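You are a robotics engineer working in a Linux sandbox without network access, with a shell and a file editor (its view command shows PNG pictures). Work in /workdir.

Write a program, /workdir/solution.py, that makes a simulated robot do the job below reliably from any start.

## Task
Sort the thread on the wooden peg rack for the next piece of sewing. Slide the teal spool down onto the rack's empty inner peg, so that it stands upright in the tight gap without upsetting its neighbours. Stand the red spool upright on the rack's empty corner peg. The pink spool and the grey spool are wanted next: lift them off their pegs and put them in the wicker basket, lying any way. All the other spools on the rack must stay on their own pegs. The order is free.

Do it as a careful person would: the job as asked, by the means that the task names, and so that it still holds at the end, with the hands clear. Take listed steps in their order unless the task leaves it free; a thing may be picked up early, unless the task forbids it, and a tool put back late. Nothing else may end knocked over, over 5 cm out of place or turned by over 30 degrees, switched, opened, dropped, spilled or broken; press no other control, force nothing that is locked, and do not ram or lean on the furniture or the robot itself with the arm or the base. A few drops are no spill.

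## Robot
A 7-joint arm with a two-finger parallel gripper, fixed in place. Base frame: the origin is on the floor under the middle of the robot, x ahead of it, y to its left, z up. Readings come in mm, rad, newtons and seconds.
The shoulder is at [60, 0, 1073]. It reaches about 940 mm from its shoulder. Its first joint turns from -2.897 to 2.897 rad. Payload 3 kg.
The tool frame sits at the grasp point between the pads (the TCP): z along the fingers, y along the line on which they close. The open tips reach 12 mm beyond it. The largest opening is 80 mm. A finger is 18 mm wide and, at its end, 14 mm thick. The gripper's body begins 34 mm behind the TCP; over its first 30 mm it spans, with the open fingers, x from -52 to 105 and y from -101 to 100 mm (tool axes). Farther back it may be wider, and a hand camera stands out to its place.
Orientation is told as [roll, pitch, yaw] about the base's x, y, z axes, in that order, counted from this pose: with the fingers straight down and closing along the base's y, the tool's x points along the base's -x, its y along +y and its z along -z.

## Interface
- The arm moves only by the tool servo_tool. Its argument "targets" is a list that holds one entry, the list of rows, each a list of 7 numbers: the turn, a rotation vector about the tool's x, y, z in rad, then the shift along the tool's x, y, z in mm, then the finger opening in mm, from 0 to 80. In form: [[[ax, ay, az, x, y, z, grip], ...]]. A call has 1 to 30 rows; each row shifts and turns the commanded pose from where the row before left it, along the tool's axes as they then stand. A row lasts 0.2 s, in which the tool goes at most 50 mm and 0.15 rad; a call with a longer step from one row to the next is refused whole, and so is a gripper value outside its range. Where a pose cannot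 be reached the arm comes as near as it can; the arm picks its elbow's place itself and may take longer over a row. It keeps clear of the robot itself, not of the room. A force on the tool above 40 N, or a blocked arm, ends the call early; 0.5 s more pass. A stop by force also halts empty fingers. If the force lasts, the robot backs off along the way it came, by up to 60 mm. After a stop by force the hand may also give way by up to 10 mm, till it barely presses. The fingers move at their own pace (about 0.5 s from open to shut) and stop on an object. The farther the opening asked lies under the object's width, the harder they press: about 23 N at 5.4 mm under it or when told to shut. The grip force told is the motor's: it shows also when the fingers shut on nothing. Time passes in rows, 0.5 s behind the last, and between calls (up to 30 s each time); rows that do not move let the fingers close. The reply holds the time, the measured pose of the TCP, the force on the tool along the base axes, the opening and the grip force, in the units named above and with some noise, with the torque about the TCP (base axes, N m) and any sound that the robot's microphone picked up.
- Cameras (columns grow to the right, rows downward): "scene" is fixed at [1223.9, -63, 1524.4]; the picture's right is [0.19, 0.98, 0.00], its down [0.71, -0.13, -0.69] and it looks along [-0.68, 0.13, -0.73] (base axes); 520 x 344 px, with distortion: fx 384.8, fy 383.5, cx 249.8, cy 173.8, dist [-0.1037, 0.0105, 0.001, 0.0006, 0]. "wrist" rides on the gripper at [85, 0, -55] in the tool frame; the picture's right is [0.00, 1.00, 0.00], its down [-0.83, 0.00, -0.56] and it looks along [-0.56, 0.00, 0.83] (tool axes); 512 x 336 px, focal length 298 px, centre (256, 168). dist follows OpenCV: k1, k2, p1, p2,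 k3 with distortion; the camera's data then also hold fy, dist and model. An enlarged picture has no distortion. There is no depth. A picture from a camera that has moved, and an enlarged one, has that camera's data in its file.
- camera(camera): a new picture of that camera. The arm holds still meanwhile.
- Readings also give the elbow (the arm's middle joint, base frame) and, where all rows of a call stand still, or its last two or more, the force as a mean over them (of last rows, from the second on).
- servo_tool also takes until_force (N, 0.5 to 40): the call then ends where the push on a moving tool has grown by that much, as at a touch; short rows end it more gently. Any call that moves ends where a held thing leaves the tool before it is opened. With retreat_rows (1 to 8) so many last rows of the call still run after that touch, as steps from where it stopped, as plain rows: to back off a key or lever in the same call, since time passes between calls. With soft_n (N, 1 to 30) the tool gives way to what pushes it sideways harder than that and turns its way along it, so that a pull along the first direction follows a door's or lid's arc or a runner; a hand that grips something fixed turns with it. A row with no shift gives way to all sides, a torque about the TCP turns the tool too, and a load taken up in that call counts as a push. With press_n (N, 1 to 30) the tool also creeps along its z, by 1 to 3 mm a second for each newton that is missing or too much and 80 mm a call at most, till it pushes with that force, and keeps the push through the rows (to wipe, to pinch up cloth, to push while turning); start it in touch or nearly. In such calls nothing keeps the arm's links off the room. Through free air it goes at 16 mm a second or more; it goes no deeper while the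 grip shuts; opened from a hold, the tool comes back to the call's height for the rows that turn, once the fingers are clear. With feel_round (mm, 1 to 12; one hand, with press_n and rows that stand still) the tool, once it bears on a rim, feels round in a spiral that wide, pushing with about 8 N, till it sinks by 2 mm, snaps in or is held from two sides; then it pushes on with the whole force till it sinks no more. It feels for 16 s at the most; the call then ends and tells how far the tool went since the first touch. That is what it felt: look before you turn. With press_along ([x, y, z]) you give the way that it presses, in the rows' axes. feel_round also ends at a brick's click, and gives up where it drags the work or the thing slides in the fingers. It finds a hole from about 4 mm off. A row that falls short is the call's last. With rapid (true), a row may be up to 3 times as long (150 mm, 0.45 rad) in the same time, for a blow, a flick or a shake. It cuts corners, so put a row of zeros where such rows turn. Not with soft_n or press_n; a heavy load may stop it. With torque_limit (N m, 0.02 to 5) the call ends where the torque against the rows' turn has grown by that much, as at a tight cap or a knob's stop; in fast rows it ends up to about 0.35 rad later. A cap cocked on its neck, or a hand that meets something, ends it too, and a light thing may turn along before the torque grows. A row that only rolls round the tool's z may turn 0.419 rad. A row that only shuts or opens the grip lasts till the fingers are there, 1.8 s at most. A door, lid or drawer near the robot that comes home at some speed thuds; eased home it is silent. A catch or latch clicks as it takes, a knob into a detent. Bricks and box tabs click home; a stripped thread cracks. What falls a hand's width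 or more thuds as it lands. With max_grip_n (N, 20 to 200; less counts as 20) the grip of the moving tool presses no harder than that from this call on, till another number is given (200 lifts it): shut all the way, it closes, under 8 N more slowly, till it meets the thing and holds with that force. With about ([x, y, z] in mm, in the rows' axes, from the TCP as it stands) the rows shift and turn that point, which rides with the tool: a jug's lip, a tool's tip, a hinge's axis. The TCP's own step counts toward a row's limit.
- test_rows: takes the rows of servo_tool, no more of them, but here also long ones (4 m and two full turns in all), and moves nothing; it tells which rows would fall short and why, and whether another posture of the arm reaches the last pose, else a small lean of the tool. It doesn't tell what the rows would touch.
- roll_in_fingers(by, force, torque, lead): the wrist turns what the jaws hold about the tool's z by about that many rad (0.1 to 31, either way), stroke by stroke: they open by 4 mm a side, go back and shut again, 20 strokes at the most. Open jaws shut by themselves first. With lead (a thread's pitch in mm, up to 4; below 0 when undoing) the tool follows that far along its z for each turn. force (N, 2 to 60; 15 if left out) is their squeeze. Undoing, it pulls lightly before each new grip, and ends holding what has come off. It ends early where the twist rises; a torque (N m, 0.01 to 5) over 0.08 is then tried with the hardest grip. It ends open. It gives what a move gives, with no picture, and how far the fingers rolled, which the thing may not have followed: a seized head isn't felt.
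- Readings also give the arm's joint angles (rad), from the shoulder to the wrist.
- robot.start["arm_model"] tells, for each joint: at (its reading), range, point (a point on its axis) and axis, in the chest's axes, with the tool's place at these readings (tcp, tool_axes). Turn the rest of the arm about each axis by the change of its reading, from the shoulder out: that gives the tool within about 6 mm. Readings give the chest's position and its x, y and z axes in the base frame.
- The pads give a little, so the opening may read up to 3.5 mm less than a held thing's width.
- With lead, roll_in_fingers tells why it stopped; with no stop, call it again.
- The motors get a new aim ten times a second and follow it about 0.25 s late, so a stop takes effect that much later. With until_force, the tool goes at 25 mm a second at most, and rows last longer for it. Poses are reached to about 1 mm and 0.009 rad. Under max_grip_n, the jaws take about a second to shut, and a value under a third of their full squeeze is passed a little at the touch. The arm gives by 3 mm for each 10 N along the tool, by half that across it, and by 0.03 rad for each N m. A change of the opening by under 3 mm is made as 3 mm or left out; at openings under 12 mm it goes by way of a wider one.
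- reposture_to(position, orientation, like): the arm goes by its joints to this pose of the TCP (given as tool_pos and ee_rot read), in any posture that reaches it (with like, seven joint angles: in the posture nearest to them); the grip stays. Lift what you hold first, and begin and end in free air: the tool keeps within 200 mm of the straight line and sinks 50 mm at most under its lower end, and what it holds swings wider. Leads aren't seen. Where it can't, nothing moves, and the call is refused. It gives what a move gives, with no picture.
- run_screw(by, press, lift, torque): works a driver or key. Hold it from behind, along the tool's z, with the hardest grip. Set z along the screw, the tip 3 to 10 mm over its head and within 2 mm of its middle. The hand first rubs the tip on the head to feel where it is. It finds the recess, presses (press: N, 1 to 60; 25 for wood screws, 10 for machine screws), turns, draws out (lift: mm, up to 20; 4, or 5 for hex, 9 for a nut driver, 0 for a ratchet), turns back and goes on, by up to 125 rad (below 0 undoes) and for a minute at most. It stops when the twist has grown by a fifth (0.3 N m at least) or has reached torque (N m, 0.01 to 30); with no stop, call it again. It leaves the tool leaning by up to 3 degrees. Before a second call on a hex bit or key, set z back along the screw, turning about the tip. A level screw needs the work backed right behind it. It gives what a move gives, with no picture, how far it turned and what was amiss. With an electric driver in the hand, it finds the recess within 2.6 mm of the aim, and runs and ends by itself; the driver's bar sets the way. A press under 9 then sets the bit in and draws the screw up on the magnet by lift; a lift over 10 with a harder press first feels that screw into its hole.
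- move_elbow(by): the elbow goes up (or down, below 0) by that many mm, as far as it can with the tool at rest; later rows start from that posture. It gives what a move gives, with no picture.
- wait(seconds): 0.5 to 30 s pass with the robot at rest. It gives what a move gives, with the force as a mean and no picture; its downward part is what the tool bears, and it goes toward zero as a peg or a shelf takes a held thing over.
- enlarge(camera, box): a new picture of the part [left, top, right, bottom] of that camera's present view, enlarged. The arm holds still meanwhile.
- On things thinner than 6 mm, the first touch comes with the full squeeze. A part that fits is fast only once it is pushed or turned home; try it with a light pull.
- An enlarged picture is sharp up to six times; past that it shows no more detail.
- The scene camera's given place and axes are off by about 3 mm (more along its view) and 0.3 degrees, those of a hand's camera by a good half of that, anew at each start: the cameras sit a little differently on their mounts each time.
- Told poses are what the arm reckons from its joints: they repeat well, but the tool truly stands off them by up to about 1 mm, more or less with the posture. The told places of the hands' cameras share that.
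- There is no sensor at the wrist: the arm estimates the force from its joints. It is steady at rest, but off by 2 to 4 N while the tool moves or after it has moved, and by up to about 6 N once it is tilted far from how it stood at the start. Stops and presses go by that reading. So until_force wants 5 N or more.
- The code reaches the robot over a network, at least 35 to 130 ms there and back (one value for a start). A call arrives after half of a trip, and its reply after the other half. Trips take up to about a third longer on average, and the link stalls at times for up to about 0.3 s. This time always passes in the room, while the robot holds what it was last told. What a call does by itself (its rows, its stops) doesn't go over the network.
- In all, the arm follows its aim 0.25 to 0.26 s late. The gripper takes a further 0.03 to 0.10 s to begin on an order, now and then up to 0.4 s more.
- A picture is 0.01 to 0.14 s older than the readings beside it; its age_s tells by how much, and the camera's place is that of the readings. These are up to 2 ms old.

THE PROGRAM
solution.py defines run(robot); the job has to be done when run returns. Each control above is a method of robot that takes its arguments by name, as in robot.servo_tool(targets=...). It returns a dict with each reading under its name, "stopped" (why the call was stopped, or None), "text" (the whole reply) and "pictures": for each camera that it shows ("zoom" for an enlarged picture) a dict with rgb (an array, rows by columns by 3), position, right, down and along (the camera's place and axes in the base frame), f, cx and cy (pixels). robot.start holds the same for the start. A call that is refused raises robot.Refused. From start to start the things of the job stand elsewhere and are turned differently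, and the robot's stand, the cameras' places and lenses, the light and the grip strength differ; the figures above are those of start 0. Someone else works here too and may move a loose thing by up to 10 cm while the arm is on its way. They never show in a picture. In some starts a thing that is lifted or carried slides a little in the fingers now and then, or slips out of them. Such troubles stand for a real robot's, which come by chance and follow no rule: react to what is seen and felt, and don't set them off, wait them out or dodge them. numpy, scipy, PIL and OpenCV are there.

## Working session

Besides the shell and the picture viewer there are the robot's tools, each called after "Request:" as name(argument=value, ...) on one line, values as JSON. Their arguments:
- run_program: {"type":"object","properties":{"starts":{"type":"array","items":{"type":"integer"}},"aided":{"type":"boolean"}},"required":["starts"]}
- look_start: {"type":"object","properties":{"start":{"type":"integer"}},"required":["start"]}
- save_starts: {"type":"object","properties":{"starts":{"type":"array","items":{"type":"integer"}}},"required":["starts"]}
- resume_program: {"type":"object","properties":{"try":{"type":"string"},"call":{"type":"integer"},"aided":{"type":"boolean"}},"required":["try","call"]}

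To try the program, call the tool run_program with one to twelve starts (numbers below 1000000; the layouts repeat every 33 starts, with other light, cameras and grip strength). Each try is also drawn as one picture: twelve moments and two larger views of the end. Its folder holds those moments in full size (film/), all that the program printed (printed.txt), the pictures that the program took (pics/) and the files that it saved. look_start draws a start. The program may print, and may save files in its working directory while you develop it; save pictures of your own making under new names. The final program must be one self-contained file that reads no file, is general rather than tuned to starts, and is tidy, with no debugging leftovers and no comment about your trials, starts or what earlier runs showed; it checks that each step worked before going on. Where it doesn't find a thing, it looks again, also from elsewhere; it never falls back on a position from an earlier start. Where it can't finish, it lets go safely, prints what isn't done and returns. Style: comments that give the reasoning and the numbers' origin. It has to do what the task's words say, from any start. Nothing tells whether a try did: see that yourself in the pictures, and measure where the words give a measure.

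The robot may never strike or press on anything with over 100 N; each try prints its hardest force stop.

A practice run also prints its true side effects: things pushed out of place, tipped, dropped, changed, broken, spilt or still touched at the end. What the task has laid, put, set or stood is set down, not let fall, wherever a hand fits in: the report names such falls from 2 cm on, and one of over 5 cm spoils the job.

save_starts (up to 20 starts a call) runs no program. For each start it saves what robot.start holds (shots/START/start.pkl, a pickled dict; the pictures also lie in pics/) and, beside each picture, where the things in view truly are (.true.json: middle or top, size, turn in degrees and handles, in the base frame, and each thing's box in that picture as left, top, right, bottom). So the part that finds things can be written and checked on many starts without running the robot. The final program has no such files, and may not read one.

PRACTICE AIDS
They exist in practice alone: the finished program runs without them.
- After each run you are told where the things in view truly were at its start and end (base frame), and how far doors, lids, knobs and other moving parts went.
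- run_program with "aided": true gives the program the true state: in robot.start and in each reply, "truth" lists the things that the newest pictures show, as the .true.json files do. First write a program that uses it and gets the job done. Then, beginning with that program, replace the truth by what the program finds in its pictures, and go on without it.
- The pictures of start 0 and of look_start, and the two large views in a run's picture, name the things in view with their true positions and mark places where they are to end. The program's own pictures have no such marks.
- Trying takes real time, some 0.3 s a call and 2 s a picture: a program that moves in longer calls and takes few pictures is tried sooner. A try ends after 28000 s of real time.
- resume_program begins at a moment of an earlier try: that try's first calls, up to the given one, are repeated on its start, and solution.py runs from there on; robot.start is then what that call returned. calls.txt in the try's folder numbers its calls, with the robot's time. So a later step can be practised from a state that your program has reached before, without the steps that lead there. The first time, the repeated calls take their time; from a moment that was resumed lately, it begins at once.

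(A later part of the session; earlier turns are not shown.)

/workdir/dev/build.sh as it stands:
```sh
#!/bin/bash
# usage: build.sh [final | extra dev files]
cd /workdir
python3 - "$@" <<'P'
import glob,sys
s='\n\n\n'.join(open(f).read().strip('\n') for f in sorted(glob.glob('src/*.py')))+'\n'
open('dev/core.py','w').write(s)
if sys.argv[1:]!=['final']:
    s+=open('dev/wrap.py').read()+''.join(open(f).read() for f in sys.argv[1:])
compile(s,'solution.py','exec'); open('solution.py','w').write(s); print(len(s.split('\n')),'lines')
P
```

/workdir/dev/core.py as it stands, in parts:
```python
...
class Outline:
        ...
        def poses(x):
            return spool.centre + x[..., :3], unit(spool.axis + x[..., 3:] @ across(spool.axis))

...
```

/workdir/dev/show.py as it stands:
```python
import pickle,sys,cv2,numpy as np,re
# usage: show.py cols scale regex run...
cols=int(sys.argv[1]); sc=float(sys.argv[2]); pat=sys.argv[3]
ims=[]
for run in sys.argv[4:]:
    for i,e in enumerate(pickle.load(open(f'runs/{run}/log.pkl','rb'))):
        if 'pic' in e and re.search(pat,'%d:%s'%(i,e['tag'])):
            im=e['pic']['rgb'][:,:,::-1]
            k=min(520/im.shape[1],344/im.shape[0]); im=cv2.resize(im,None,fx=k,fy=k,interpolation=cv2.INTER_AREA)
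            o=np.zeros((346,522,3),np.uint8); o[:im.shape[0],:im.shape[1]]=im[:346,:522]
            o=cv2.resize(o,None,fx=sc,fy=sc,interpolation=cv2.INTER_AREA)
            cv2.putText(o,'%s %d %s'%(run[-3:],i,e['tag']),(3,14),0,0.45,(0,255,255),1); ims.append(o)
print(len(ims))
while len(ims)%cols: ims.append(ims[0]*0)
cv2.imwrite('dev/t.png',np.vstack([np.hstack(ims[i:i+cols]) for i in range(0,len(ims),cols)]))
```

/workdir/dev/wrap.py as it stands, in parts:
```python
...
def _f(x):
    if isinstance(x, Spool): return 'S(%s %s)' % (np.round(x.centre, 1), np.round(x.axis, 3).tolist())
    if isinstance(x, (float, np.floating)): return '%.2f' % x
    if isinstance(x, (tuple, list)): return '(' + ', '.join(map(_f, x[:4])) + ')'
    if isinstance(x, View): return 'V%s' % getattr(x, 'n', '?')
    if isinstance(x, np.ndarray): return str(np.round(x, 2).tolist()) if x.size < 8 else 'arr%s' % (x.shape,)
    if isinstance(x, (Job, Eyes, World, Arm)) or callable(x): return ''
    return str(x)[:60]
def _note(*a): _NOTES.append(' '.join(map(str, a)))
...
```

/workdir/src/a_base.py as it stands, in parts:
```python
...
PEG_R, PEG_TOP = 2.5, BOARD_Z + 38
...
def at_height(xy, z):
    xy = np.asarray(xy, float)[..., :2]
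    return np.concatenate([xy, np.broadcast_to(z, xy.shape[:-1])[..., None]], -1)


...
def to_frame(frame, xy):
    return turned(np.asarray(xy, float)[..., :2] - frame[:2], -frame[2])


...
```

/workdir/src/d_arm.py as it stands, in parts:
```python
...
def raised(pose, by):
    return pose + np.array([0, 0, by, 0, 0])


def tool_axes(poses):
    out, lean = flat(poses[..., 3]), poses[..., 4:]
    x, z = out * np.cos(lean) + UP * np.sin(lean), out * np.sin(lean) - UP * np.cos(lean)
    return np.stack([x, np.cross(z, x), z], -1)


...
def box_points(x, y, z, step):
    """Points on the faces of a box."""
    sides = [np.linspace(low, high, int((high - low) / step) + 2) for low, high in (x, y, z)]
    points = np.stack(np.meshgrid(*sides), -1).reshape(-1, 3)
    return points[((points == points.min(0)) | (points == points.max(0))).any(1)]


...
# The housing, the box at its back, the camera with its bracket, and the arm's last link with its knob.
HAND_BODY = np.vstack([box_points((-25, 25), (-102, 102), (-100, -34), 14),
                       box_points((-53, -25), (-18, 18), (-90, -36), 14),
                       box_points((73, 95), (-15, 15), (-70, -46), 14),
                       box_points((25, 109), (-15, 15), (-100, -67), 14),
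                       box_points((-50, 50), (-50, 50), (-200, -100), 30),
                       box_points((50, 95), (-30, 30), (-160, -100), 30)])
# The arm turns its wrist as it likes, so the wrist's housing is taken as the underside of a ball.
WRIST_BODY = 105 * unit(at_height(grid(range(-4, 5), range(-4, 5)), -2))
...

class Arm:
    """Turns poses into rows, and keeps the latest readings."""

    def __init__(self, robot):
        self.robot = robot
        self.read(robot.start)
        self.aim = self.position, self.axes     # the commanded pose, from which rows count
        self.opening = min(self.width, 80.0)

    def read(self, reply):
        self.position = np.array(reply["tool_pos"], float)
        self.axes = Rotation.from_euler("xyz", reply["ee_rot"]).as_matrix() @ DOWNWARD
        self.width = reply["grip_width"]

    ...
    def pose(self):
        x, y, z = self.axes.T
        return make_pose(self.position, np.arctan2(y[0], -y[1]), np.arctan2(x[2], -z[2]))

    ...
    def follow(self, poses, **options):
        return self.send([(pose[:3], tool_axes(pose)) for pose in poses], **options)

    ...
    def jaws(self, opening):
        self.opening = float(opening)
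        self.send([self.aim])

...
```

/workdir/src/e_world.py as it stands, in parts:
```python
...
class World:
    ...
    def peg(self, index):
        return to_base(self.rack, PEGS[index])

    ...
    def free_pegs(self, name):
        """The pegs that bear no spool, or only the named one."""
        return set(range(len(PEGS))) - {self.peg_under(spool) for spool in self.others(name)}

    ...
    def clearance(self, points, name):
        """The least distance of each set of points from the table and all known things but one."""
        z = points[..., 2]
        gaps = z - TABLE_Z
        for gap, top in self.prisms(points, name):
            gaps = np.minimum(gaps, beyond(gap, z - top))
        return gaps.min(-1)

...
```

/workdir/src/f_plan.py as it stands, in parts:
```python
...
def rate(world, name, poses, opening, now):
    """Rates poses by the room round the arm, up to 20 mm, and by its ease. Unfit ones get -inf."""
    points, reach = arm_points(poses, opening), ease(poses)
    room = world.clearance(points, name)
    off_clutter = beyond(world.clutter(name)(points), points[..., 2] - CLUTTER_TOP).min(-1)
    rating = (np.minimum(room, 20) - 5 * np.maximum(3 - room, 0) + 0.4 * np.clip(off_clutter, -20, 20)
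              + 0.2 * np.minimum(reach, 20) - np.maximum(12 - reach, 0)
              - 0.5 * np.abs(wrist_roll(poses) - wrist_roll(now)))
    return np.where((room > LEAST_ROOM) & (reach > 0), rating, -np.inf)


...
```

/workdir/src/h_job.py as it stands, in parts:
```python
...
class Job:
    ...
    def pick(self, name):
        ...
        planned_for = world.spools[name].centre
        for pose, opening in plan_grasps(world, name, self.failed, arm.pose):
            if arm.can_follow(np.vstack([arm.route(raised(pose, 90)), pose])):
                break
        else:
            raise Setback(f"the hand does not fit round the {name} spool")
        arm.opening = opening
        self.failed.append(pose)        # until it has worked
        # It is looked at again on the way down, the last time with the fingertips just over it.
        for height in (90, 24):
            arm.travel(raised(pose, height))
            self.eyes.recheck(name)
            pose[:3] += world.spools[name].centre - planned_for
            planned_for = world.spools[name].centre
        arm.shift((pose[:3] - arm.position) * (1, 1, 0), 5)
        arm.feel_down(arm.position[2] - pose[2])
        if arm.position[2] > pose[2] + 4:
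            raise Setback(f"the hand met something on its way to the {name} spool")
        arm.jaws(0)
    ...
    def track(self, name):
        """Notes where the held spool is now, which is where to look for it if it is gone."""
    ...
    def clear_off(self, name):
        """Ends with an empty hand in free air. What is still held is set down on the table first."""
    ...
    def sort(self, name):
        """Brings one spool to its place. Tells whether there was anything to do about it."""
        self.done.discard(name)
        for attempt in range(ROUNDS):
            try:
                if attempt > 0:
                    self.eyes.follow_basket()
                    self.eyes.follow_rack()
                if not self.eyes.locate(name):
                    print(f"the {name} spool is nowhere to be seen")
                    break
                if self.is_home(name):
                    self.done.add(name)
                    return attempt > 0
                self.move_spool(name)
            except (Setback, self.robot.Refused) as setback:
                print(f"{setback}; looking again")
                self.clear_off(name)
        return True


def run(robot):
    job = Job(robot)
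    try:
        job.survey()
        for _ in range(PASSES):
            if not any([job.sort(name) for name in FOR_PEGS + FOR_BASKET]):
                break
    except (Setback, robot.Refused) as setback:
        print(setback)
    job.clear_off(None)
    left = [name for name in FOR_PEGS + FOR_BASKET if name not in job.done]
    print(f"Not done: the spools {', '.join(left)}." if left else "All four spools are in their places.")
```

View /workdir/dev/t.png

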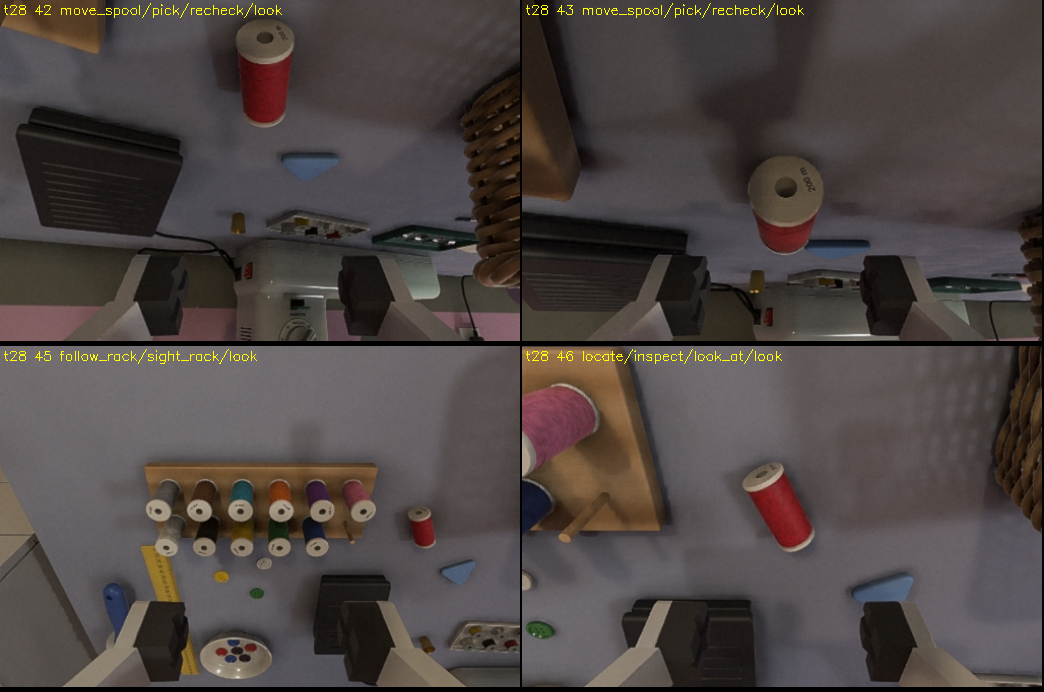

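```bash
cd /workdir; python3 - <<'P'
import re
def sub(f,a,b):
    s=open(f).read(); assert s.count(a)==1,(f,a,s.count(a)); open(f,'w').write(s.replace(a,b))
sub('src/d_arm.py','''HAND_BODY = np.vstack([box_points((-25, 25), (-102, 102), (-100, -34), 14),
                       box_points((-53, -25), (-18, 18), (-90, -36), 14),
                       box_points((73, 95), (-15, 15), (-70, -46), 14),
                       box_points((25, 109), (-15, 15), (-100, -67), 14),
                       box_points((-50, 50), (-50, 50), (-200, -100), 30),
                       box_points((50, 95), (-30, 30), (-160, -100), 30)])
''','''HAND_BOXES = np.array([((-25, 25), (-102, 102), (-100, -34)), ((-53, -25), (-18, 18), (-90, -36)),
                       ((73, 95), (-15, 15), (-70, -46)), ((25, 109), (-15, 15), (-100, -67)),
                       ((-50, 50), (-50, 50), (-200, -100)), ((50, 95), (-30, 30), (-160, -100))])
HAND_BODY = np.vstack([box_points(x, y, z, 14 if z[1] > -100 else 30) for x, y, z in HAND_BOXES])
''')
sub('src/d_arm.py','''class Arm:
''','''def outside_hand(poses, points):
    """The least distance of these points from the hand's body, at each of these poses."""
    local = ((points - poses[:, None, :3]) @ tool_axes(poses))[:, :, None]
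    return np.maximum(HAND_BOXES[..., 0] - local, local - HAND_BOXES[..., 1]).max(3).min((1, 2))


class Arm:
''')
sub('src/f_plan.py','''    room = world.clearance(points, name)
''','''    # A peg is thin enough to pass between those points, so it is checked the other way round too.
    pegs = at_height(world.peg(list(world.free_pegs(name))), PEG_TOP)
    room = np.minimum(world.clearance(points, name), outside_hand(poses, pegs))
''')
sub('src/h_job.py','''        # It is looked at again on the way down, the last time with the fingertips just over it.
        for height in (90, 24):
''','''        # It is looked at again on the way down, the last time with the fingertips just over it,
        # or a little higher where the lean would bring the camera so low as to see it end on.
        for height in (90, 24 - 40 * min(pose[4], 0)):
''')
P
cat dev/exp_drop.py; cat dev/t18.py
```

```text
def _things(t): return t['things'] if isinstance(t, dict) else t
def _run(robot):
    job = Job(robot); job.survey(); arm, w, eyes = job.arm, job.world, job.eyes
    rng = np.random.default_rng(int(abs(robot.start['tool_pos'][0]) * 10))
    # pictures for telling grey from white
    t = at_height(to_base(w.rack, (100, 0)), 800)
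    for turn in (0, -0.8):
        eyes.look_at(t, 130, w.rack[2] + turn); _LOG[-1]['tag'] = 'neutral'
        eyes.look([156, 100, 356, 236]); _LOG[-1]['tag'] = 'neutral z'
    places = ['table', 'near', 'rack', 'basket']; rng.shuffle(places)
    for name, place in zip(['teal', 'red', 'pink', 'grey'], places):
        _CUR[0] = name
        try:
            if eyes.locate(name) is None: continue
            job.pick(name)
            lean = rng.uniform(0.4, 0.7); h = w.rack[2] + rng.uniform(-2.5, 0.5)
            xy, z = {'table': (to_base(w.rack, (rng.uniform(-100, 150), -120)), 812), 'near': (to_base(w.rack, (rng.uniform(-100, 100), -75)), 815),
                     'rack': (to_base(w.rack, (rng.choice([20, -100, 0]) + rng.uniform(-8, 8), rng.uniform(-30, 20))), 868), 'basket': (to_base(w.basket, (rng.choice([-95, 90]), rng.uniform(-30, 30))), 900)}[place]
            if place in ('rack', 'basket'): lean = rng.uniform(0, .3)
            p = make_pose(at_height(xy - 20 * np.sin(lean) * flat(h)[:2], z), h, lean)
            arm.shift(UP * 110, 20); arm.travel(p); arm.jaws(60); job.held = None; arm.shift(UP * 100, 30); robot.wait(seconds=2)
        except Setback as e:
            _note('setback', e); arm.jaws(60); arm.shift(UP * 60, 30); continue
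        w.spools.pop(name)
        eyes.look_at(at_height(xy, 760), 300, w.rack[2] - np.pi / 2); _LOG[-1]['tag'] = 'far ' + place
        sp = [x for x in _things(_LOG[-1]['truth']) if x['name'] == 'thread spool' and all(norm(np.array(x['centre']) - o.centre) > 6 for o in w.spools.values())]
        sp = sorted(sp, key=lambda x: norm(np.array(x['centre'][:2]) - xy))
        print(name, place, sp[:1])
        if not sp or sp[0]['centre'][2] < 700: continue
        c = np.array(sp[0]['centre'], float); _LOG[-1]['c'] = c
        for hgt, turn in ((300, np.pi), (150, 0), (150, -np.pi / 2), (150, np.pi), (130, np.pi / 2)):
            try: v = eyes.look_at(c + rng.uniform(-20, 20, 3) * (1, 1, 0), hgt, w.rack[2] + turn)
            except Setback: continue
            _LOG[-1]['tag'] = ('far ' if hgt > 200 else 'close ') + place; _LOG[-1]['c'] = c
            if hgt < 200 and turn in (0, np.pi):
                u = v.project(c); eyes.look([int(np.clip(u[0] - 75, 0, 362)), int(np.clip(u[1] - 50, 0, 236)), int(np.clip(u[0] + 75, 150, 512)), int(np.clip(u[1] + 50, 100, 336))]); _LOG[-1]['tag'] = 'zoom ' + place; _LOG[-1]['c'] = c
        w.spools[name + 'x'] = Spool(c, UP)
exec(open('dev/t17.py').read().split("if __name__")[0])
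rng=np.random.default_rng(0)
for run in sys.argv[1:]:
    w=world_of(run,14); now=make_pose([500,300,900],3.0); w.spools.pop('teal',None); w.spools.pop('red',None)
    im=np.full((520,1000,3),255,np.uint8); P=lambda xy:tuple(((to_frame(w.rack,xy)+[640,260])*[1,1]).astype(int).tolist())
    for o in w.spools.values(): cv2.circle(im,P(o.centre),12,(150,150,150),1)
    cv2.polylines(im,[np.array([P(to_base(w.rack,BOARD_HALF*k)) for k in([1,1],[1,-1],[-1,-1],[-1,1])])],True,0)
    cv2.polylines(im,[np.array([P(to_base(w.basket,BASKET_HALF*k)) for k in([1,1],[1,-1],[-1,-1],[-1,1])])],True,0)
    res=[]
    while len(res)<50:
        xy=to_base(w.rack,[rng.uniform(-600,170),rng.uniform(-190,110)]); a=rng.uniform(0,6.28)
        if rng.random()<0.4: a=(w.rack[2] if to_frame(w.rack,xy)[0]>-170 else w.basket[2])+rng.integers(4)*np.pi/2+rng.normal(0,0.05)
        sp=Spool(at_height(xy,761.5),flat(np.array(a))); pts=spool_points(sp)
        gap=min(outside_box(to_frame(w.rack,pts),BOARD_HALF).min(),w.outside_basket(pts).min()+9)
        if not 0<gap<(6 if rng.random()<0.7 else 30): continue
        w.spools['x']=sp; g=plan_grasps(w,'x',[],now)
        kind='none' if len(g)==0 else 'ends' if g[0,5]>50.5 else 'side'
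        if kind!='none':
            cl=w.clearance(arm_points(g[:1,:5],g[0,5]),'x')[0]
        res.append(kind)
        cv2.line(im,P(xy-24*sp.axis[:2]),P(xy+24*sp.axis[:2]),dict(none=(0,0,255),ends=(255,0,0),side=(0,170,0))[kind],2)
        if kind!='none': cv2.putText(im,'%.0f'%cl,P(xy),0,0.35,0)
    print(run,{k:res.count(k) for k in set(res)}); cv2.imwrite(f'dev/cov_{run}.png',im)
cv2.imwrite('dev/t.png',np.vstack([cv2.imread(f'dev/cov_{r}.png')[40:420] for r in sys.argv[1:]]))
```

```bash
cd /workdir; python3 - <<'P'
def sub(f,a,b):
    s=open(f).read(); assert s.count(a)==1,(f,a,s.count(a)); open(f,'w').write(s.replace(a,b))
sub('src/h_job.py','''        self.done.discard(name)
        for attempt''','''        self.done.discard(name)
        setbacks = []
        for attempt''')
sub('src/h_job.py','''                print(f"{setback}; looking again")
                self.clear_off(name)
''','''                print(setback)
                self.clear_off(name)
                setbacks.append(str(setback))
                if setbacks.count(setbacks[-1]) >= 3:       # the other spools first; that may make room
                    break
''')
P
cat > dev/exp_drop.py <<'P'

# practice only: the first carry of each spool lets go of it somewhere on the way
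_dropped = set(); _RNG = []
_pc = plan_carry
def _carry(self, name, plan, hover):
    arm = self.arm
    if name in _dropped: return _carry0(self, name, plan, hover)
    if not _RNG: _RNG.append(np.random.default_rng(int(abs(self.world.rack[0]) * 1000)))
    _dropped.add(name)
    goal = plan(self.world, name, self.held, arm.pose)[0]
    path = _pc(self.world, name, self.held, arm.pose, raised(goal, hover))
    n = int(_RNG[0].uniform(0.1, 1) * len(path)) + 1
    arm.follow(path[:n]); self.track(name)
    _note('DROP', name, n, len(path), _f(to_frame(self.world.rack, arm.position)), arm.position[2])
    arm.jaws(arm.width + 6); arm.jaws(0); self.track(name)
    return _carry0(self, name, plan, hover)
_carry0 = Job.carry; Job.carry = _carry
def print(*a):
    if 'slipped' not in str(a[0]): _sys.stdout.write(' '.join(map(str, a)) + '\n')
P
dev/build.sh dev/exp_drop.py
```

```text
1803 lines
```

Request:
run_program(starts=[33,34,35,36,37,38], aided=true)

```text
start 33: the program ran to its end; ended at 25 s after 11 calls; force stops 0; side effects: none; picture: runs/023_start33/film.png
truly, at the start (base frame, mm): thread spool middle [838.0, -158.0, 774.0], turned -86.0 degrees; front free rack peg top [776.0, 97.0, 764.0], turned -45.0 degrees; thread spool middle [595.0, 182.0, 774.0], turned 101.0 degrees; back free rack peg top [723.0, 214.0, 764.0], turned -45.0 degrees; thread spool middle [691.0, 182.0, 788.0], turned -165.0 degrees; sewing basket middle [354.0, 431.0, 800.0], turned 123.0 degrees; thread spool middle [832.0, 40.0, 788.0], turned 35.0 degrees; thread spool middle [747.0, 125.0, 788.0], turned -85.0 degrees; thread spool middle [804.0, 69.0, 788.0], turned -5.0 degrees; thread spool middle [356.0, 456.0, 782.0], turned 80.0 degrees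; thread spool middle [372.0, 382.0, 782.0], turned 33.0 degrees; stubby screwdriver middle [444.0, 600.0, 766.0], turned 127.0 degrees; lint brush middle [484.0, 633.0, 753.0], turned -31.0 degrees
truly, at the end (base frame, mm): thread spool middle [838.0, -158.0, 774.0], turned -86.0 degrees; front free rack peg top [776.0, 97.0, 764.0], turned -45.0 degrees; thread spool middle [595.0, 182.0, 774.0], turned 101.0 degrees; back free rack peg top [723.0, 214.0, 764.0], turned -45.0 degrees; thread spool middle [691.0, 182.0, 788.0], turned -165.0 degrees; sewing basket middle [354.0, 431.0, 800.0], turned 123.0 degrees; thread spool middle [832.0, 40.0, 788.0], turned 35.0 degrees; thread spool middle [747.0, 125.0, 788.0], turned -85.0 degrees; thread spool middle [804.0, 69.0, 788.0], turned -5.0 degrees
the arm did not get where it was sent
Not done: the spools teal, red, pink, grey.

start 34: the program ran to its end; ended at 503 s after 321 calls; force stops 0; side effects: none; picture: runs/023_start34/film.png
truly, at the start (base frame, mm): thread spool middle [784.0, -108.0, 774.0], turned -164.0 degrees; front free rack peg top [740.0, 62.0, 764.0], turned -45.0 degrees; thread spool middle [518.0, 124.0, 774.0], turned -73.0 degrees; back free rack peg top [688.0, 179.0, 764.0], turned -45.0 degrees; thread spool middle [655.0, 146.0, 788.0], turned -165.0 degrees; sewing basket middle [295.0, 375.0, 800.0], turned -40.0 degrees; thread spool middle [797.0, 5.0, 788.0], turned 35.0 degrees; thread spool middle [712.0, 90.0, 788.0], turned -85.0 degrees; thread spool middle [769.0, 33.0, 788.0], turned -5.0 degrees; thread spool middle [301.0, 351.0, 782.0], turned -83.0 degrees; thread spool middle [684.0, 118.0, 788.0], turned -125.0 degrees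; thread spool middle [716.0, 151.0, 788.0], turned -5.0 degrees
truly, at the end (base frame, mm): thread spool middle [741.0, 62.0, 788.0], turned -27.0 degrees; front free rack peg top [740.0, 62.0, 764.0], turned -45.0 degrees; thread spool middle [688.0, 179.0, 788.0], turned -19.0 degrees; back free rack peg top [688.0, 179.0, 764.0], turned -45.0 degrees; thread spool middle [337.0, 407.0, 782.0], turned -63.0 degrees; sewing basket middle [295.0, 375.0, 800.0], turned -40.0 degrees; thread spool middle [242.0, 357.0, 782.0], turned 115.0 degrees; thread spool middle [712.0, 90.0, 788.0], turned -85.0 degrees; thread spool middle [769.0, 33.0, 788.0], turned -5.0 degrees; thread spool middle [301.0, 351.0, 782.0], turned -83.0 degrees; thread spool middle [264.0, 417.0, 782.0], turned -130.0 degrees; stubby screwdriver middle [409.0, 564.0, 766.0], turned 127.0 degrees; lint brush middle [448.0, 598.0, 753.0], turned -31.0 degrees; tailors chalk middle [630.0, 371.0, 753.0], turned -20.0 degrees; straight stitch foot middle [543.0, 635.0, 756.0], turned -56.0 degrees; accessory tray middle [509.0, 672.0, 756.0], turned -42.0 degrees
truly, parts that move: speed pedal turns from 0 (shut) to 8 (open) degrees: -0 at the start, -0 to -0 on the way, -0 at the end
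the grey spool met something on its way down
All four spools are in their places.

start 35: the program ran to its end; ended at 641 s after 394 calls; force stops 0; side effects: none; picture: runs/023_start35/film.png
truly, at the start (base frame, mm): thread spool middle [592.0, -8.0, 774.0], turned -17.0 degrees; front free rack peg top [670.0, 62.0, 764.0], turned -45.0 degrees; thread spool middle [658.0, -102.0, 774.0], turned 70.0 degrees; back free rack peg top [617.0, 179.0, 764.0], turned -45.0 degrees; thread spool middle [585.0, 147.0, 788.0], turned -165.0 degrees; sewing basket middle [353.0, 325.0, 800.0], turned -45.0 degrees; thread spool middle [726.0, 5.0, 788.0], turned 35.0 degrees; thread spool middle [641.0, 90.0, 788.0], turned -85.0 degrees; thread spool middle [698.0, 34.0, 788.0], turned -5.0 degrees; thread spool middle [357.0, 301.0, 782.0], turned -88.0 degrees; thread spool middle [327.0, 369.0, 782.0], turned -135.0 degrees; tailors chalk middle [560.0, 371.0, 753.0], turned -20.0 degrees; thread spool middle [613.0, 118.0, 788.0], turned -125.0 degrees; thread spool middle [646.0, 151.0, 788.0], turned -5.0 degrees; thread spool middle [674.0, 123.0, 788.0], turned 35.0 degrees; speed pedal middle [714.0, 318.0, 779.0], turned to -0.0 degrees (shut 0.0, open 8.0)
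truly, at the end (base frame, mm): thread spool middle [672.0, 63.0, 788.0], turned -24.0 degrees; front free rack peg top [671.0, 63.0, 764.0], turned -45.0 degrees; thread spool middle [619.0, 181.0, 788.0], turned 126.0 degrees; back free rack peg top [619.0, 180.0, 764.0], turned -45.0 degrees; thread spool middle [408.0, 284.0, 782.0], turned -75.0 degrees; sewing basket middle [353.0, 325.0, 800.0], turned -45.0 degrees; thread spool middle [394.0, 357.0, 782.0], turned -97.0 degrees; thread spool middle [643.0, 91.0, 788.0], turned -85.0 degrees; thread spool middle [699.0, 34.0, 788.0], turned -5.0 degrees; thread spool middle [357.0, 301.0, 782.0], turned -88.0 degrees; thread spool middle [327.0, 369.0, 782.0], turned -135.0 degrees; tailors chalk middle [560.0, 371.0, 753.0], turned -20.0 degrees; stubby screwdriver middle [338.0, 564.0, 766.0], turned 127.0 degrees; lint brush middle [377.0, 598.0, 753.0], turned -31.0 degrees; bobbin middle [596.0, 509.0, 760.0], turned 110.0 degrees; empty bobbin middle [571.0, 538.0, 760.0], turned 79.0 degrees
truly, parts that move: speed pedal turns from 0 (shut) to 8 (open) degrees: -0 at the start, -0 to -0 on the way, -0 at the end
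All four spools are in their places.

start 36: the program ran to its end; ended at 26 s after 11 calls; force stops 0; side effects: none; picture: runs/023_start36/film.png
truly, at the start (base frame, mm): thread spool middle [426.0, 414.0, 774.0], turned -6.0 degrees; front free rack peg top [430.0, 517.0, 764.0], turned 0.0 degrees; thread spool middle [365.0, 425.0, 774.0], turned -13.0 degrees; back free rack peg top [310.0, 563.0, 764.0], turned 0.0 degrees; thread spool middle [310.0, 517.0, 788.0], turned -120.0 degrees; sewing basket middle [20.0, 480.0, 800.0], turned 0.0 degrees; thread spool middle [510.0, 517.0, 788.0], turned 80.0 degrees; thread spool middle [390.0, 517.0, 788.0], turned -40.0 degrees; thread spool middle [470.0, 517.0, 788.0], turned 40.0 degrees; thread spool middle [40.0, 465.0, 782.0], turned -43.0 degrees; thread spool middle [-30.0, 492.0, 782.0], turned -90.0 degrees
truly, at the end (base frame, mm): thread spool middle [426.0, 414.0, 774.0], turned -6.0 degrees; front free rack peg top [430.0, 517.0, 764.0], turned 0.0 degrees; thread spool middle [365.0, 425.0, 774.0], turned -13.0 degrees; thread spool middle [310.0, 517.0, 788.0], turned -120.0 degrees; sewing basket middle [20.0, 480.0, 800.0], turned 0.0 degrees; thread spool middle [510.0, 517.0, 788.0], turned 80.0 degrees; thread spool middle [390.0, 517.0, 788.0], turned -40.0 degrees; thread spool middle [470.0, 517.0, 788.0], turned 40.0 degrees
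the arm did not get where it was sent
Not done: the spools teal, red, pink, grey.

start 37: the program ran to its end; ended at 336 s after 226 calls; force stops 0; side effects: none; picture: runs/023_start37/film.png
truly, at the start (base frame, mm): thread spool middle [699.0, -45.0, 774.0], turned 130.0 degrees; front free rack peg top [740.0, 132.0, 764.0], turned -45.0 degrees; thread spool middle [637.0, 84.0, 774.0], turned 150.0 degrees; back free rack peg top [688.0, 250.0, 764.0], turned -45.0 degrees; thread spool middle [655.0, 217.0, 788.0], turned -165.0 degrees; sewing basket middle [350.0, 387.0, 800.0], turned -45.0 degrees; thread spool middle [797.0, 76.0, 788.0], turned 35.0 degrees; thread spool middle [712.0, 161.0, 788.0], turned -85.0 degrees; thread spool middle [769.0, 104.0, 788.0], turned -5.0 degrees; thread spool middle [353.0, 362.0, 782.0], turned -88.0 degrees; thread spool middle [323.0, 431.0, 782.0], turned -135.0 degrees
truly, at the end (base frame, mm): thread spool middle [741.0, 133.0, 788.0], turned -125.0 degrees; front free rack peg top [740.0, 132.0, 764.0], turned -45.0 degrees; thread spool middle [689.0, 249.0, 788.0], turned -153.0 degrees; back free rack peg top [688.0, 250.0, 764.0], turned -45.0 degrees; thread spool middle [433.0, 371.0, 769.0], turned -140.0 degrees; sewing basket middle [350.0, 387.0, 800.0], turned -45.0 degrees; thread spool middle [294.0, 374.0, 782.0], turned 77.0 degrees; thread spool middle [712.0, 160.0, 788.0], turned -85.0 degrees; thread spool middle [769.0, 104.0, 788.0], turned -5.0 degrees; thread spool middle [353.0, 362.0, 782.0], turned -88.0 degrees; thread spool middle [323.0, 431.0, 782.0], turned -135.0 degrees; stubby screwdriver middle [409.0, 635.0, 766.0], turned 127.0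 degrees; tailors chalk middle [630.0, 442.0, 753.0], turned -20.0 degrees; lint brush middle [448.0, 669.0, 753.0], turned -31.0 degrees; thread spool middle [684.0, 189.0, 788.0], turned -125.0 degrees; thread spool middle [716.0, 221.0, 788.0], turned -5.0 degrees
truly, parts that move: speed pedal turns from 0 (shut) to 8 (open) degrees: -0 at the start, -0 to -0 on the way, -0 at the end
All four spools are in their places.

start 38: the program ran to its end; ended at 421 s after 292 calls; force stops 0; side effects: none; picture: runs/023_start38/film.png
truly, at the start (base frame, mm): thread spool middle [751.0, -56.0, 774.0], turned 36.0 degrees; front free rack peg top [670.0, 62.0, 764.0], turned -45.0 degrees; thread spool middle [604.0, -87.0, 774.0], turned -96.0 degrees; back free rack peg top [617.0, 179.0, 764.0], turned -45.0 degrees; thread spool middle [585.0, 147.0, 788.0], turned -165.0 degrees; sewing basket middle [271.0, 389.0, 800.0], turned 146.0 degrees; thread spool middle [726.0, 5.0, 788.0], turned 35.0 degrees; thread spool middle [641.0, 90.0, 788.0], turned -85.0 degrees; thread spool middle [698.0, 34.0, 788.0], turned -5.0 degrees
truly, at the end (base frame, mm): thread spool middle [618.0, 179.0, 788.0], turned 38.0 degrees; back free rack peg top [618.0, 179.0, 764.0], turned -45.0 degrees; thread spool middle [237.0, 359.0, 782.0], turned -104.0 degrees; sewing basket middle [271.0, 389.0, 800.0], turned 146.0 degrees; thread spool middle [411.0, 277.0, 774.0], turned 121.0 degrees; thread spool middle [306.0, 351.0, 782.0], turned 56.0 degrees; tailors chalk middle [560.0, 371.0, 753.0], turned -20.0 degrees; thread spool middle [263.0, 413.0, 782.0], turned 103.0 degrees; thread spool middle [613.0, 118.0, 788.0],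 turned -125.0 degrees; thread spool middle [646.0, 151.0, 788.0], turned -5.0 degrees; stubby screwdriver middle [338.0, 564.0, 766.0], turned 127.0 degrees; thread spool middle [674.0, 122.0, 788.0], turned 35.0 degrees; speed pedal middle [714.0, 318.0, 779.0], turned to -0.0 degrees (shut 0.0, open 8.0); bobbin middle [596.0, 509.0, 760.0], turned 110.0 degrees; foot control middle [711.0, 315.0, 757.0], turned -45.0 degrees; empty bobbin middle [571.0, 538.0, 760.0], turned 79.0 degrees
truly, parts that move: speed pedal turns from 0 (shut) to 8 (open) degrees: -0 at the start, -0 to -0 on the way, -0 at the end
the grey spool is not where it was
the grey spool is not where it was
the grey spool is not where it was
the grey spool is not where it was
the grey spool is not where it was
the grey spool is not where it was
the grey spool is not where it was
the grey spool is not where it was
the grey spool is not where it was
Not done: the spools grey.
```

```bash
cd /workdir; python3 dev/summ.py runs/023*; cut -c1-250 runs/023_start33/notes.txt; cut -c1-250 runs/023_start36/notes.txt; grep -n -A32 "DROP grey" runs/023_start38/notes.txt | grep -v "follow_" | cut -c1-200
```

```text
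023_start33 F3 
023_start34 F5 | teal !slipped out of the fin | teal slid(4,0.01) ins | red !slipped out of the fin | red ins | pink | pink low | pink low | pink low | grey | grey !met something on its w low | grey low
023_start35 F3 | teal !slipped out of the fin ? | teal low | teal low | teal low | teal low | teal low | teal low | teal low | teal ins | red !slipped out of the fin | red ins | pink | grey
023_start36 F4 
023_start37 F5 | teal !slipped out of the fin | teal ins | red !slipped out of the fin | red slid(7,0.01) ins | pink | grey | grey low
023_start38 F3 | teal !slipped out of the fin | teal ins | red !slipped out of the fin | red slid(4,0.02) ins | pink | grey !is not where it was
  #1 PIC 0 survey/survey_rack/views
  #2 mv urvey_rack/sight_rack/travel/follow/send 4.5 [704.5, 58.0, 1006.5] F [1.4, -0.8, -1.7] g 80.1 0.1 
  #3 PIC 1 survey/survey_rack/sight_rack/look
  #4 mv urvey_rack/sight_rack/travel/follow/send 8.5 [715.8, 184.8, 927.0] F [0.5, -1.5, 0.8] g 80.1 0.0 
  #5 PIC 2 survey/survey_rack/sight_rack/look
  #6 mv urvey_rack/sight_rack/travel/follow/send 15.1 [835.4, 64.9, 927.4] F [0.7, -0.8, 0.0] g 80.1 0.0 
  #7 PIC 3 survey/survey_rack/sight_rack/look
calibrate [775.16, 124.83, -0.79] -> ([0.33, 1.54, -1.95, -0.0, 0.0, 0.0], [776.95, 127.42, -0.79]) 
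colours {0: [62, 35, 48], 1: [27, 15, 31], 2: [58, 29, 10], 4: [26, 17, 12], 5: [44, 43, 45], 7: [12, 16, 33], 8: [12, 22, 11], 9: [50, 39, 7], 10: [12, 9, 8], 11: [69, 68, 69]} {0: 'pink', 5: 'grey'}
  #8 PIC 4 survey/survey_basket/sight_basket/views
  #9 mv y_basket/sight_basket/travel/follow/send 22.1 [-30.9, 554.2, 1045.7] F [-0.1, -2.4, -0.5] g 80.1 0.1 
  #10 mv y_basket/sight_basket/travel/follow/send 24.3 [-230.6, 667.0, 1070.0] F [-1.4, -1.3, -0.5] g 80.1 0.0  out of reach, approached as far as the arm can: row 7 (row 7: the arm is stretched; short by 12.0 mm and 0.017
  #11 mv clear_off/shift/send 25.1 [-230.4, 666.8, 1070.6] F [-1.6, -1.6, -1.5] g 80.1 0.1 
  #1 PIC 0 survey/survey_rack/views
  #2 mv urvey_rack/sight_rack/travel/follow/send 4.1 [410.4, 431.0, 1006.5] F [-2.3, -1.3, 0.5] g 80.0 0.0 
  #3 PIC 1 survey/survey_rack/sight_rack/look
  #4 mv urvey_rack/sight_rack/travel/follow/send 8.1 [326.4, 539.6, 926.9] F [-0.2, 0.8, 0.2] g 80.0 0.0 
  #5 PIC 2 survey/survey_rack/sight_rack/look
  #6 mv urvey_rack/sight_rack/travel/follow/send 14.6 [496.0, 540.5, 928.2] F [-2.1, 1.6, -0.5] g 80.0 0.0 
  #7 PIC 3 survey/survey_rack/sight_rack/look
calibrate [410.98, 540.05, 0.0] -> ([0.86, 0.21, 2.91, -0.0, 0.0, 0.0], [409.55, 541.2, 0.0]) 
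colours {0: [75, 43, 58], 1: [32, 19, 42], 2: [71, 37, 13], 4: [33, 22, 16], 5: [47, 48, 53], 7: [15, 19, 40], 8: [14, 28, 14], 9: [59, 46, 8], 10: [13, 10, 9], 11: [76, 76, 78]} {0: 'pink', 5: 'grey'}
  #8 PIC 4 survey/survey_basket/sight_basket/views
  #9 mv y_basket/sight_basket/travel/follow/send 23.4 [-464.7, 301.0, 1057.4] F [-3.4, -1.4, -0.1] g 80.0 0.0 
  #10 mv y_basket/sight_basket/travel/follow/send 25.5 [-563.4, 275.2, 1070.5] F [-2.6, 0.6, 0.4] g 80.0 0.0  out of reach, approached as far as the arm can: row 4 (row 4: the arm would meet the robot's body; short by 34
  #11 mv clear_off/shift/send 26.3 [-563.2, 275.4, 1070.8] F [-2.7, 0.7, 0.5] g 80.0 0.1 
224:DROP grey 64 91 [-315.47, -53.76] 913.7
225-  #167 mv sort/move_spool/put_in_basket/jaws/send 250.2 [409.7, 277.4, 913.4] F [0.2, -0.5, 0.9] g 28.4 0.0  heard: thud
226-  #168 mv sort/move_spool/put_in_basket/jaws/send 251.1 [409.7, 277.3, 913.4] F [0.3, -0.4, 0.9] g 0.0 24.2 
227-  #169 mv sort/clear_off/let_go/jaws/send 252.0 [409.7, 277.3, 913.4] F [0.2, -0.4, 1.0] g 8.0 0.0 
228-  #170 mv sort/clear_off/let_go/shift/send 254.0 [409.9, 277.3, 974.4] F [-1.2, -0.6, -0.1] g 8.0 0.1 
229-  #171 mv sort/clear_off/shift/send 254.7 [409.9, 277.2, 974.1] F [-1.2, -0.6, 0.0] g 8.0 0.0 
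230-  #172 mv w_basket/sight_basket/travel/follow/send 259.5 [264.9, 383.3, 1086.8] F [-1.2, -0.2, 1.3] g 8.0 0.0 
232-fit_basket [273.36, 391.56, 2.51] -> [270.75, 389.72, 2.55] 
233-  #174 mv ollow_rack/sight_rack/travel/follow/send 263.8 [597.3, 18.3, 1006.7] F [-1.6, 0.4, 0.3] g 8.0 0.0 
235-  #177 mv ocate/inspect/look_at/travel/follow/send 267.4 [379.2, 247.9, 909.0] F [-1.1, 0.8, 0.7] g 8.0 0.1 
236-  #178 PIC 53 sort/locate/inspect/look_at/look
237-  #179 PIC 54 sort/locate/inspect/zoom/look
238-inspect grey S([409.4 277.3 774. ] [0.0, 0.0, 1.0]) -> S([409.9 277.9 774. ] [0.0, 0.0, 1.0]) 
239-locate grey -> True 
240-  #181 mv sort/move_spool/pick/travel/follow/send 272.5 [410.0, 278.4, 883.2] F [0.2, 0.5, 1.9] g 49.8 0.1 
241-  #182 PIC 55 sort/move_spool/pick/recheck/look
242-    fit (S([407.2 280.3 774.5] [0.003, -0.094, 0.996]), 0.08)
243-recheck SETBACK the grey spool is not where it was
244-pick SETBACK the grey spool is not where it was
245-  #183 mv sort/clear_off/shift/send 273.9 [411.0, 278.5, 940.3] F [-0.4, 0.2, 0.1] g 49.8 0.1 
246-  #184 mv w_basket/sight_basket/travel/follow/send 277.6 [264.3, 382.7, 1086.7] F [-0.7, -0.4, -0.6] g 49.8 0.0 
248-fit_basket [271.9, 391.27, 2.51] -> [271.36, 389.62, 2.55] 
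249-  #186 mv ollow_rack/sight_rack/travel/follow/send 281.8 [597.2, 18.3, 1006.6] F [-2.0, 0.9, 0.7] g 49.8 0.0 
251-  #189 mv ocate/inspect/look_at/travel/follow/send 285.4 [379.6, 248.4, 908.9] F [-0.6, 0.2, 1.9] g 49.8 0.0 
252-  #190 PIC 58 sort/locate/inspect/look_at/look
253-  #191 PIC 59 sort/locate/inspect/zoom/look
254-inspect grey S([409.9 277.9 774. ] [0.0, 0.0, 1.0]) -> S([409.6 277.7 774. ] [0.0, 0.0, 1.0]) 
255-locate grey -> True 
256-  #193 mv sort/move_spool/pick/travel/follow/send 290.4 [410.6, 278.8, 882.7] F [-0.7, 1.8, 1.5] g 49.8 0.1 
```

```bash
cd /workdir; python3 dev/show.py 2 1 '^4:' 023_start33 023_start36; cp dev/t.png dev/t2.png; python3 dev/show.py 2 1 '^(53|55|60|65):' 023_start38; python3 -c "
import cv2,numpy as np
cv2.imwrite('dev/t.png',np.vstack([cv2.imread('dev/t2.png'),cv2.imread('dev/t.png')]))"
```

```text
2
4
```

View /workdir/dev/t.png

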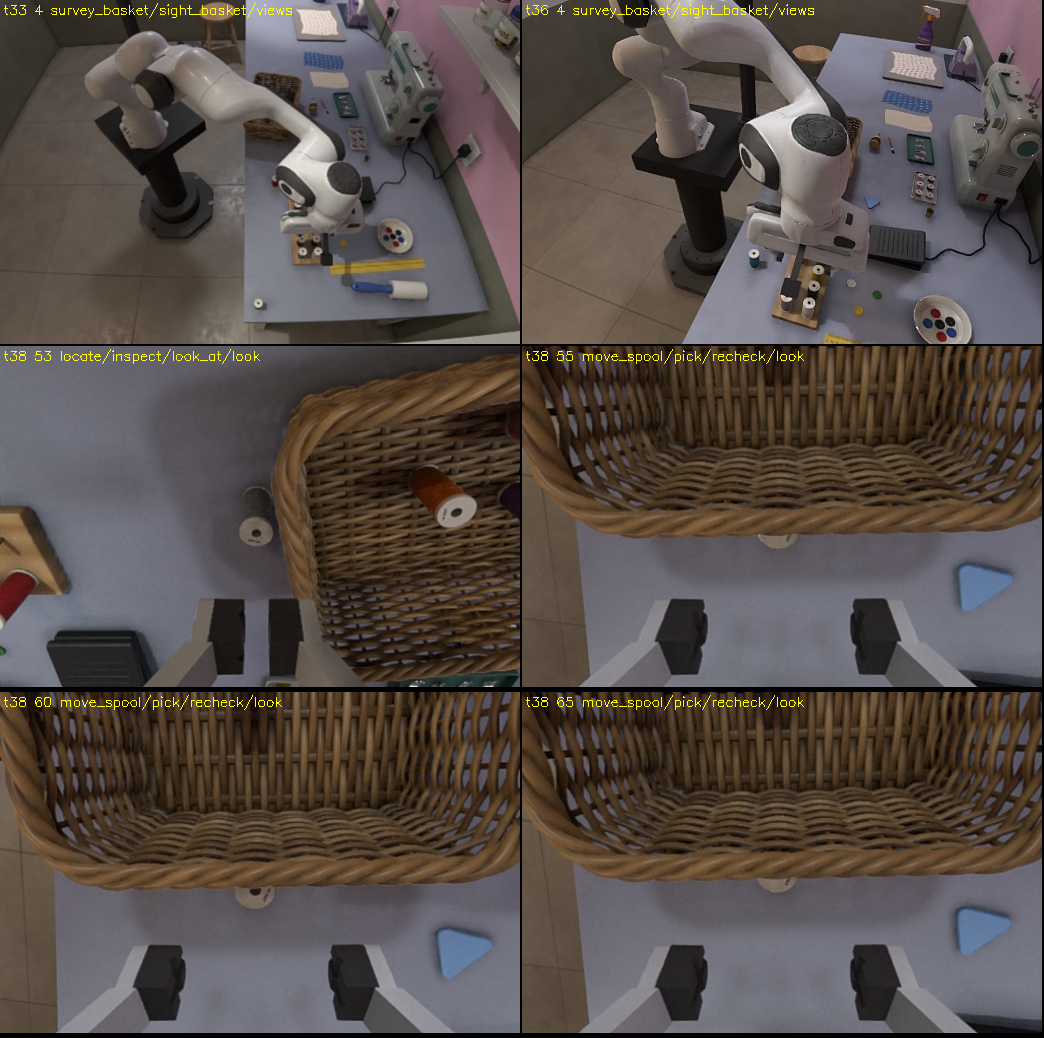

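```bash
cd /workdir; grep -v "follow_\|sight_\|look_at\|PIC\|fit_basket\|^recheck\|^locate\|clear_off\|let_go\|    fit\|shift/send.*pick\|spot_spools" runs/023_start35/notes.txt | awk '/DROP teal/{f=1} f' | head -90 | grep -v "pick/travel\|pick/shift\|^pick\|^lower\|^carry\|pick/feel\|pick/jaws" | cut -c1-190
```

```text
DROP teal 19 20 [20.3, -30.27] 865.1
  #37 mv sort/move_spool/put_on_peg/jaws/send 51.2 [665.0, 57.1, 864.9] F [0.7, -0.4, -1.0] g 28.4 0.0 
  #38 mv sort/move_spool/put_on_peg/jaws/send 52.2 [665.0, 57.2, 864.9] F [0.7, -0.4, -1.0] g 0.0 20.1 
put_on_peg SETBACK the teal spool slipped out of the fingers
inspect teal S([664.9  57.2 788. ] [0.0, 0.0, 1.0]) -> None 
print_on_end S([559.   12.2 761.8] [0.717, 0.697, -0.034]) 1 -> 0.26 
print_on_end S([559.1  13.3 760.3] [0.735, 0.678, 0.011]) -1 -> 0.01 
inspect teal S([559.5  14.6 755. ] [0.729, 0.684, -0.023]) -> S([558.5  12.5 760.8] [0.734, 0.68, -0.013]) 1.5s
  #72 mv ove_spool/put_on_table/carry/follow/send 106.6 [712.9, -110.9, 797.1] F [-0.1, 0.3, -1.1] g 21.6 28.5 
  #73 mv ove_spool/put_on_table/carry/follow/send 108.1 [716.3, -138.2, 788.2] F [-0.5, 1.7, -0.6] g 21.6 27.7 
  #74 mv /put_on_table/lower/feel_down/shift/send 110.3 [716.0, -139.1, 766.7] F [-1.6, -0.3, 1.6] g 21.6 28.0 stopped in row 8: the force on the tool changed by as much as was aske
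print_on_end S([ 723.  -127.4  760.5] [0.524, 0.851, -0.037]) 1 -> 0.36 
print_on_end S([ 724.  -125.9  760.4] [0.508, 0.861, 0.01]) -1 -> 0.01 
inspect teal S([ 724.1 -125.3  762.1] [0.506, 0.862, 0.003]) -> S([ 722.8 -126.5  761. ] [0.508, 0.861, -0.019]) 
  #101 mv ove_spool/put_on_table/carry/follow/send 156.5 [716.5, -139.4, 793.6] F [-0.1, 0.1, 0.6] g 21.3 28.1 
  #102 mv /put_on_table/lower/feel_down/shift/send 158.7 [717.1, -139.4, 772.7] F [-0.7, 0.5, 2.3] g 21.3 28.7 stopped in row 7: the force on the tool changed by as much as was aske
print_on_end S([ 723.6 -127.4  760.6] [0.507, 0.861, -0.036]) 1 -> 0.36 
print_on_end S([ 725.  -125.7  760.3] [0.491, 0.871, 0.009]) -1 -> 0.01 
inspect teal S([ 725.2 -125.2  762.1] [0.497, 0.868, -0.005]) -> S([ 723.8 -126.6  761. ] [0.492, 0.87, -0.023]) 1.5s
  #129 mv ove_spool/put_on_table/carry/follow/send 206.2 [717.5, -138.6, 794.2] F [-0.7, -1.0, 0.1] g 21.3 28.2 
  #130 mv /put_on_table/lower/feel_down/shift/send 208.4 [717.2, -138.4, 773.4] F [-1.5, 0.0, 1.4] g 21.3 28.4 stopped in row 8: the force on the tool changed by as much as was aske
print_on_end S([ 723.4 -126.9  760.5] [0.513, 0.857, -0.037]) 1 -> 0.37 
print_on_end S([ 725.6 -125.3  759.5] [0.495, 0.869, 0.008]) -1 -> 0.01 
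inspect teal S([ 724.9 -124.9  762. ] [0.5, 0.866, -0.001]) -> S([ 723.8 -125.9  760.5] [0.502, 0.865, -0.02]) 
  #157 mv ove_spool/put_on_table/carry/follow/send 255.2 [717.1, -139.1, 794.0] F [-0.4, -0.7, 0.5] g 21.3 28.5 
  #158 mv /put_on_table/lower/feel_down/shift/send 257.4 [716.5, -139.3, 772.6] F [-0.9, -0.1, 1.0] g 21.3 28.1 stopped in row 8: the force on the tool changed by as much as was aske
print_on_end S([ 722.7 -128.2  760.5] [0.513, 0.858, -0.037]) 1 -> 0.36 
print_on_end S([ 723.3 -126.5  759.5] [0.497, 0.868, 0.008]) -1 -> 0.01 
inspect teal S([ 724.7 -125.3  762.1] [0.505, 0.863, 0.004]) -> S([ 722.8 -127.4  761.2] [0.498, 0.867, -0.022]) 
  #185 mv ove_spool/put_on_table/carry/follow/send 303.6 [716.7, -139.0, 793.7] F [0.2, -0.5, -0.2] g 21.3 27.6 
  #186 mv /put_on_table/lower/feel_down/shift/send 305.8 [716.9, -139.1, 773.0] F [1.3, 1.5, 0.4] g 21.3 28.2 stopped in row 8: the force on the tool changed by as much as was aske
print_on_end S([ 723.1 -127.6  760.3] [0.514, 0.857, -0.035]) 1 -> 0.36 
print_on_end S([ 724.4 -126.2  760.1] [0.498, 0.867, 0.008]) -1 -> 0.01 
inspect teal S([ 725.  -124.7  762.2] [0.494, 0.869, -0.009]) -> S([ 723.3 -127.   761. ] [0.501, 0.865, -0.026]) 
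  #213 mv ove_spool/put_on_table/carry/follow/send 353.0 [716.2, -139.0, 793.5] F [0.8, -0.9, 0.5] g 21.1 28.2 
  #214 mv /put_on_table/lower/feel_down/shift/send 355.2 [716.7, -139.4, 772.3] F [-0.6, 0.1, 0.3] g 21.1 27.5 stopped in row 8: the force on the tool changed by as much as was aske
print_on_end S([ 723.2 -127.2  760.8] [0.52, 0.853, -0.036]) 1 -> 0.36 
print_on_end S([ 724.7 -125.8  760.4] [0.504, 0.864, 0.01]) -1 -> 0.01 
inspect teal S([ 724.9 -125.2  762.1] [0.5, 0.866, 0.004]) -> S([ 723.8 -126.8  760.8] [0.504, 0.863, -0.013]) 
```

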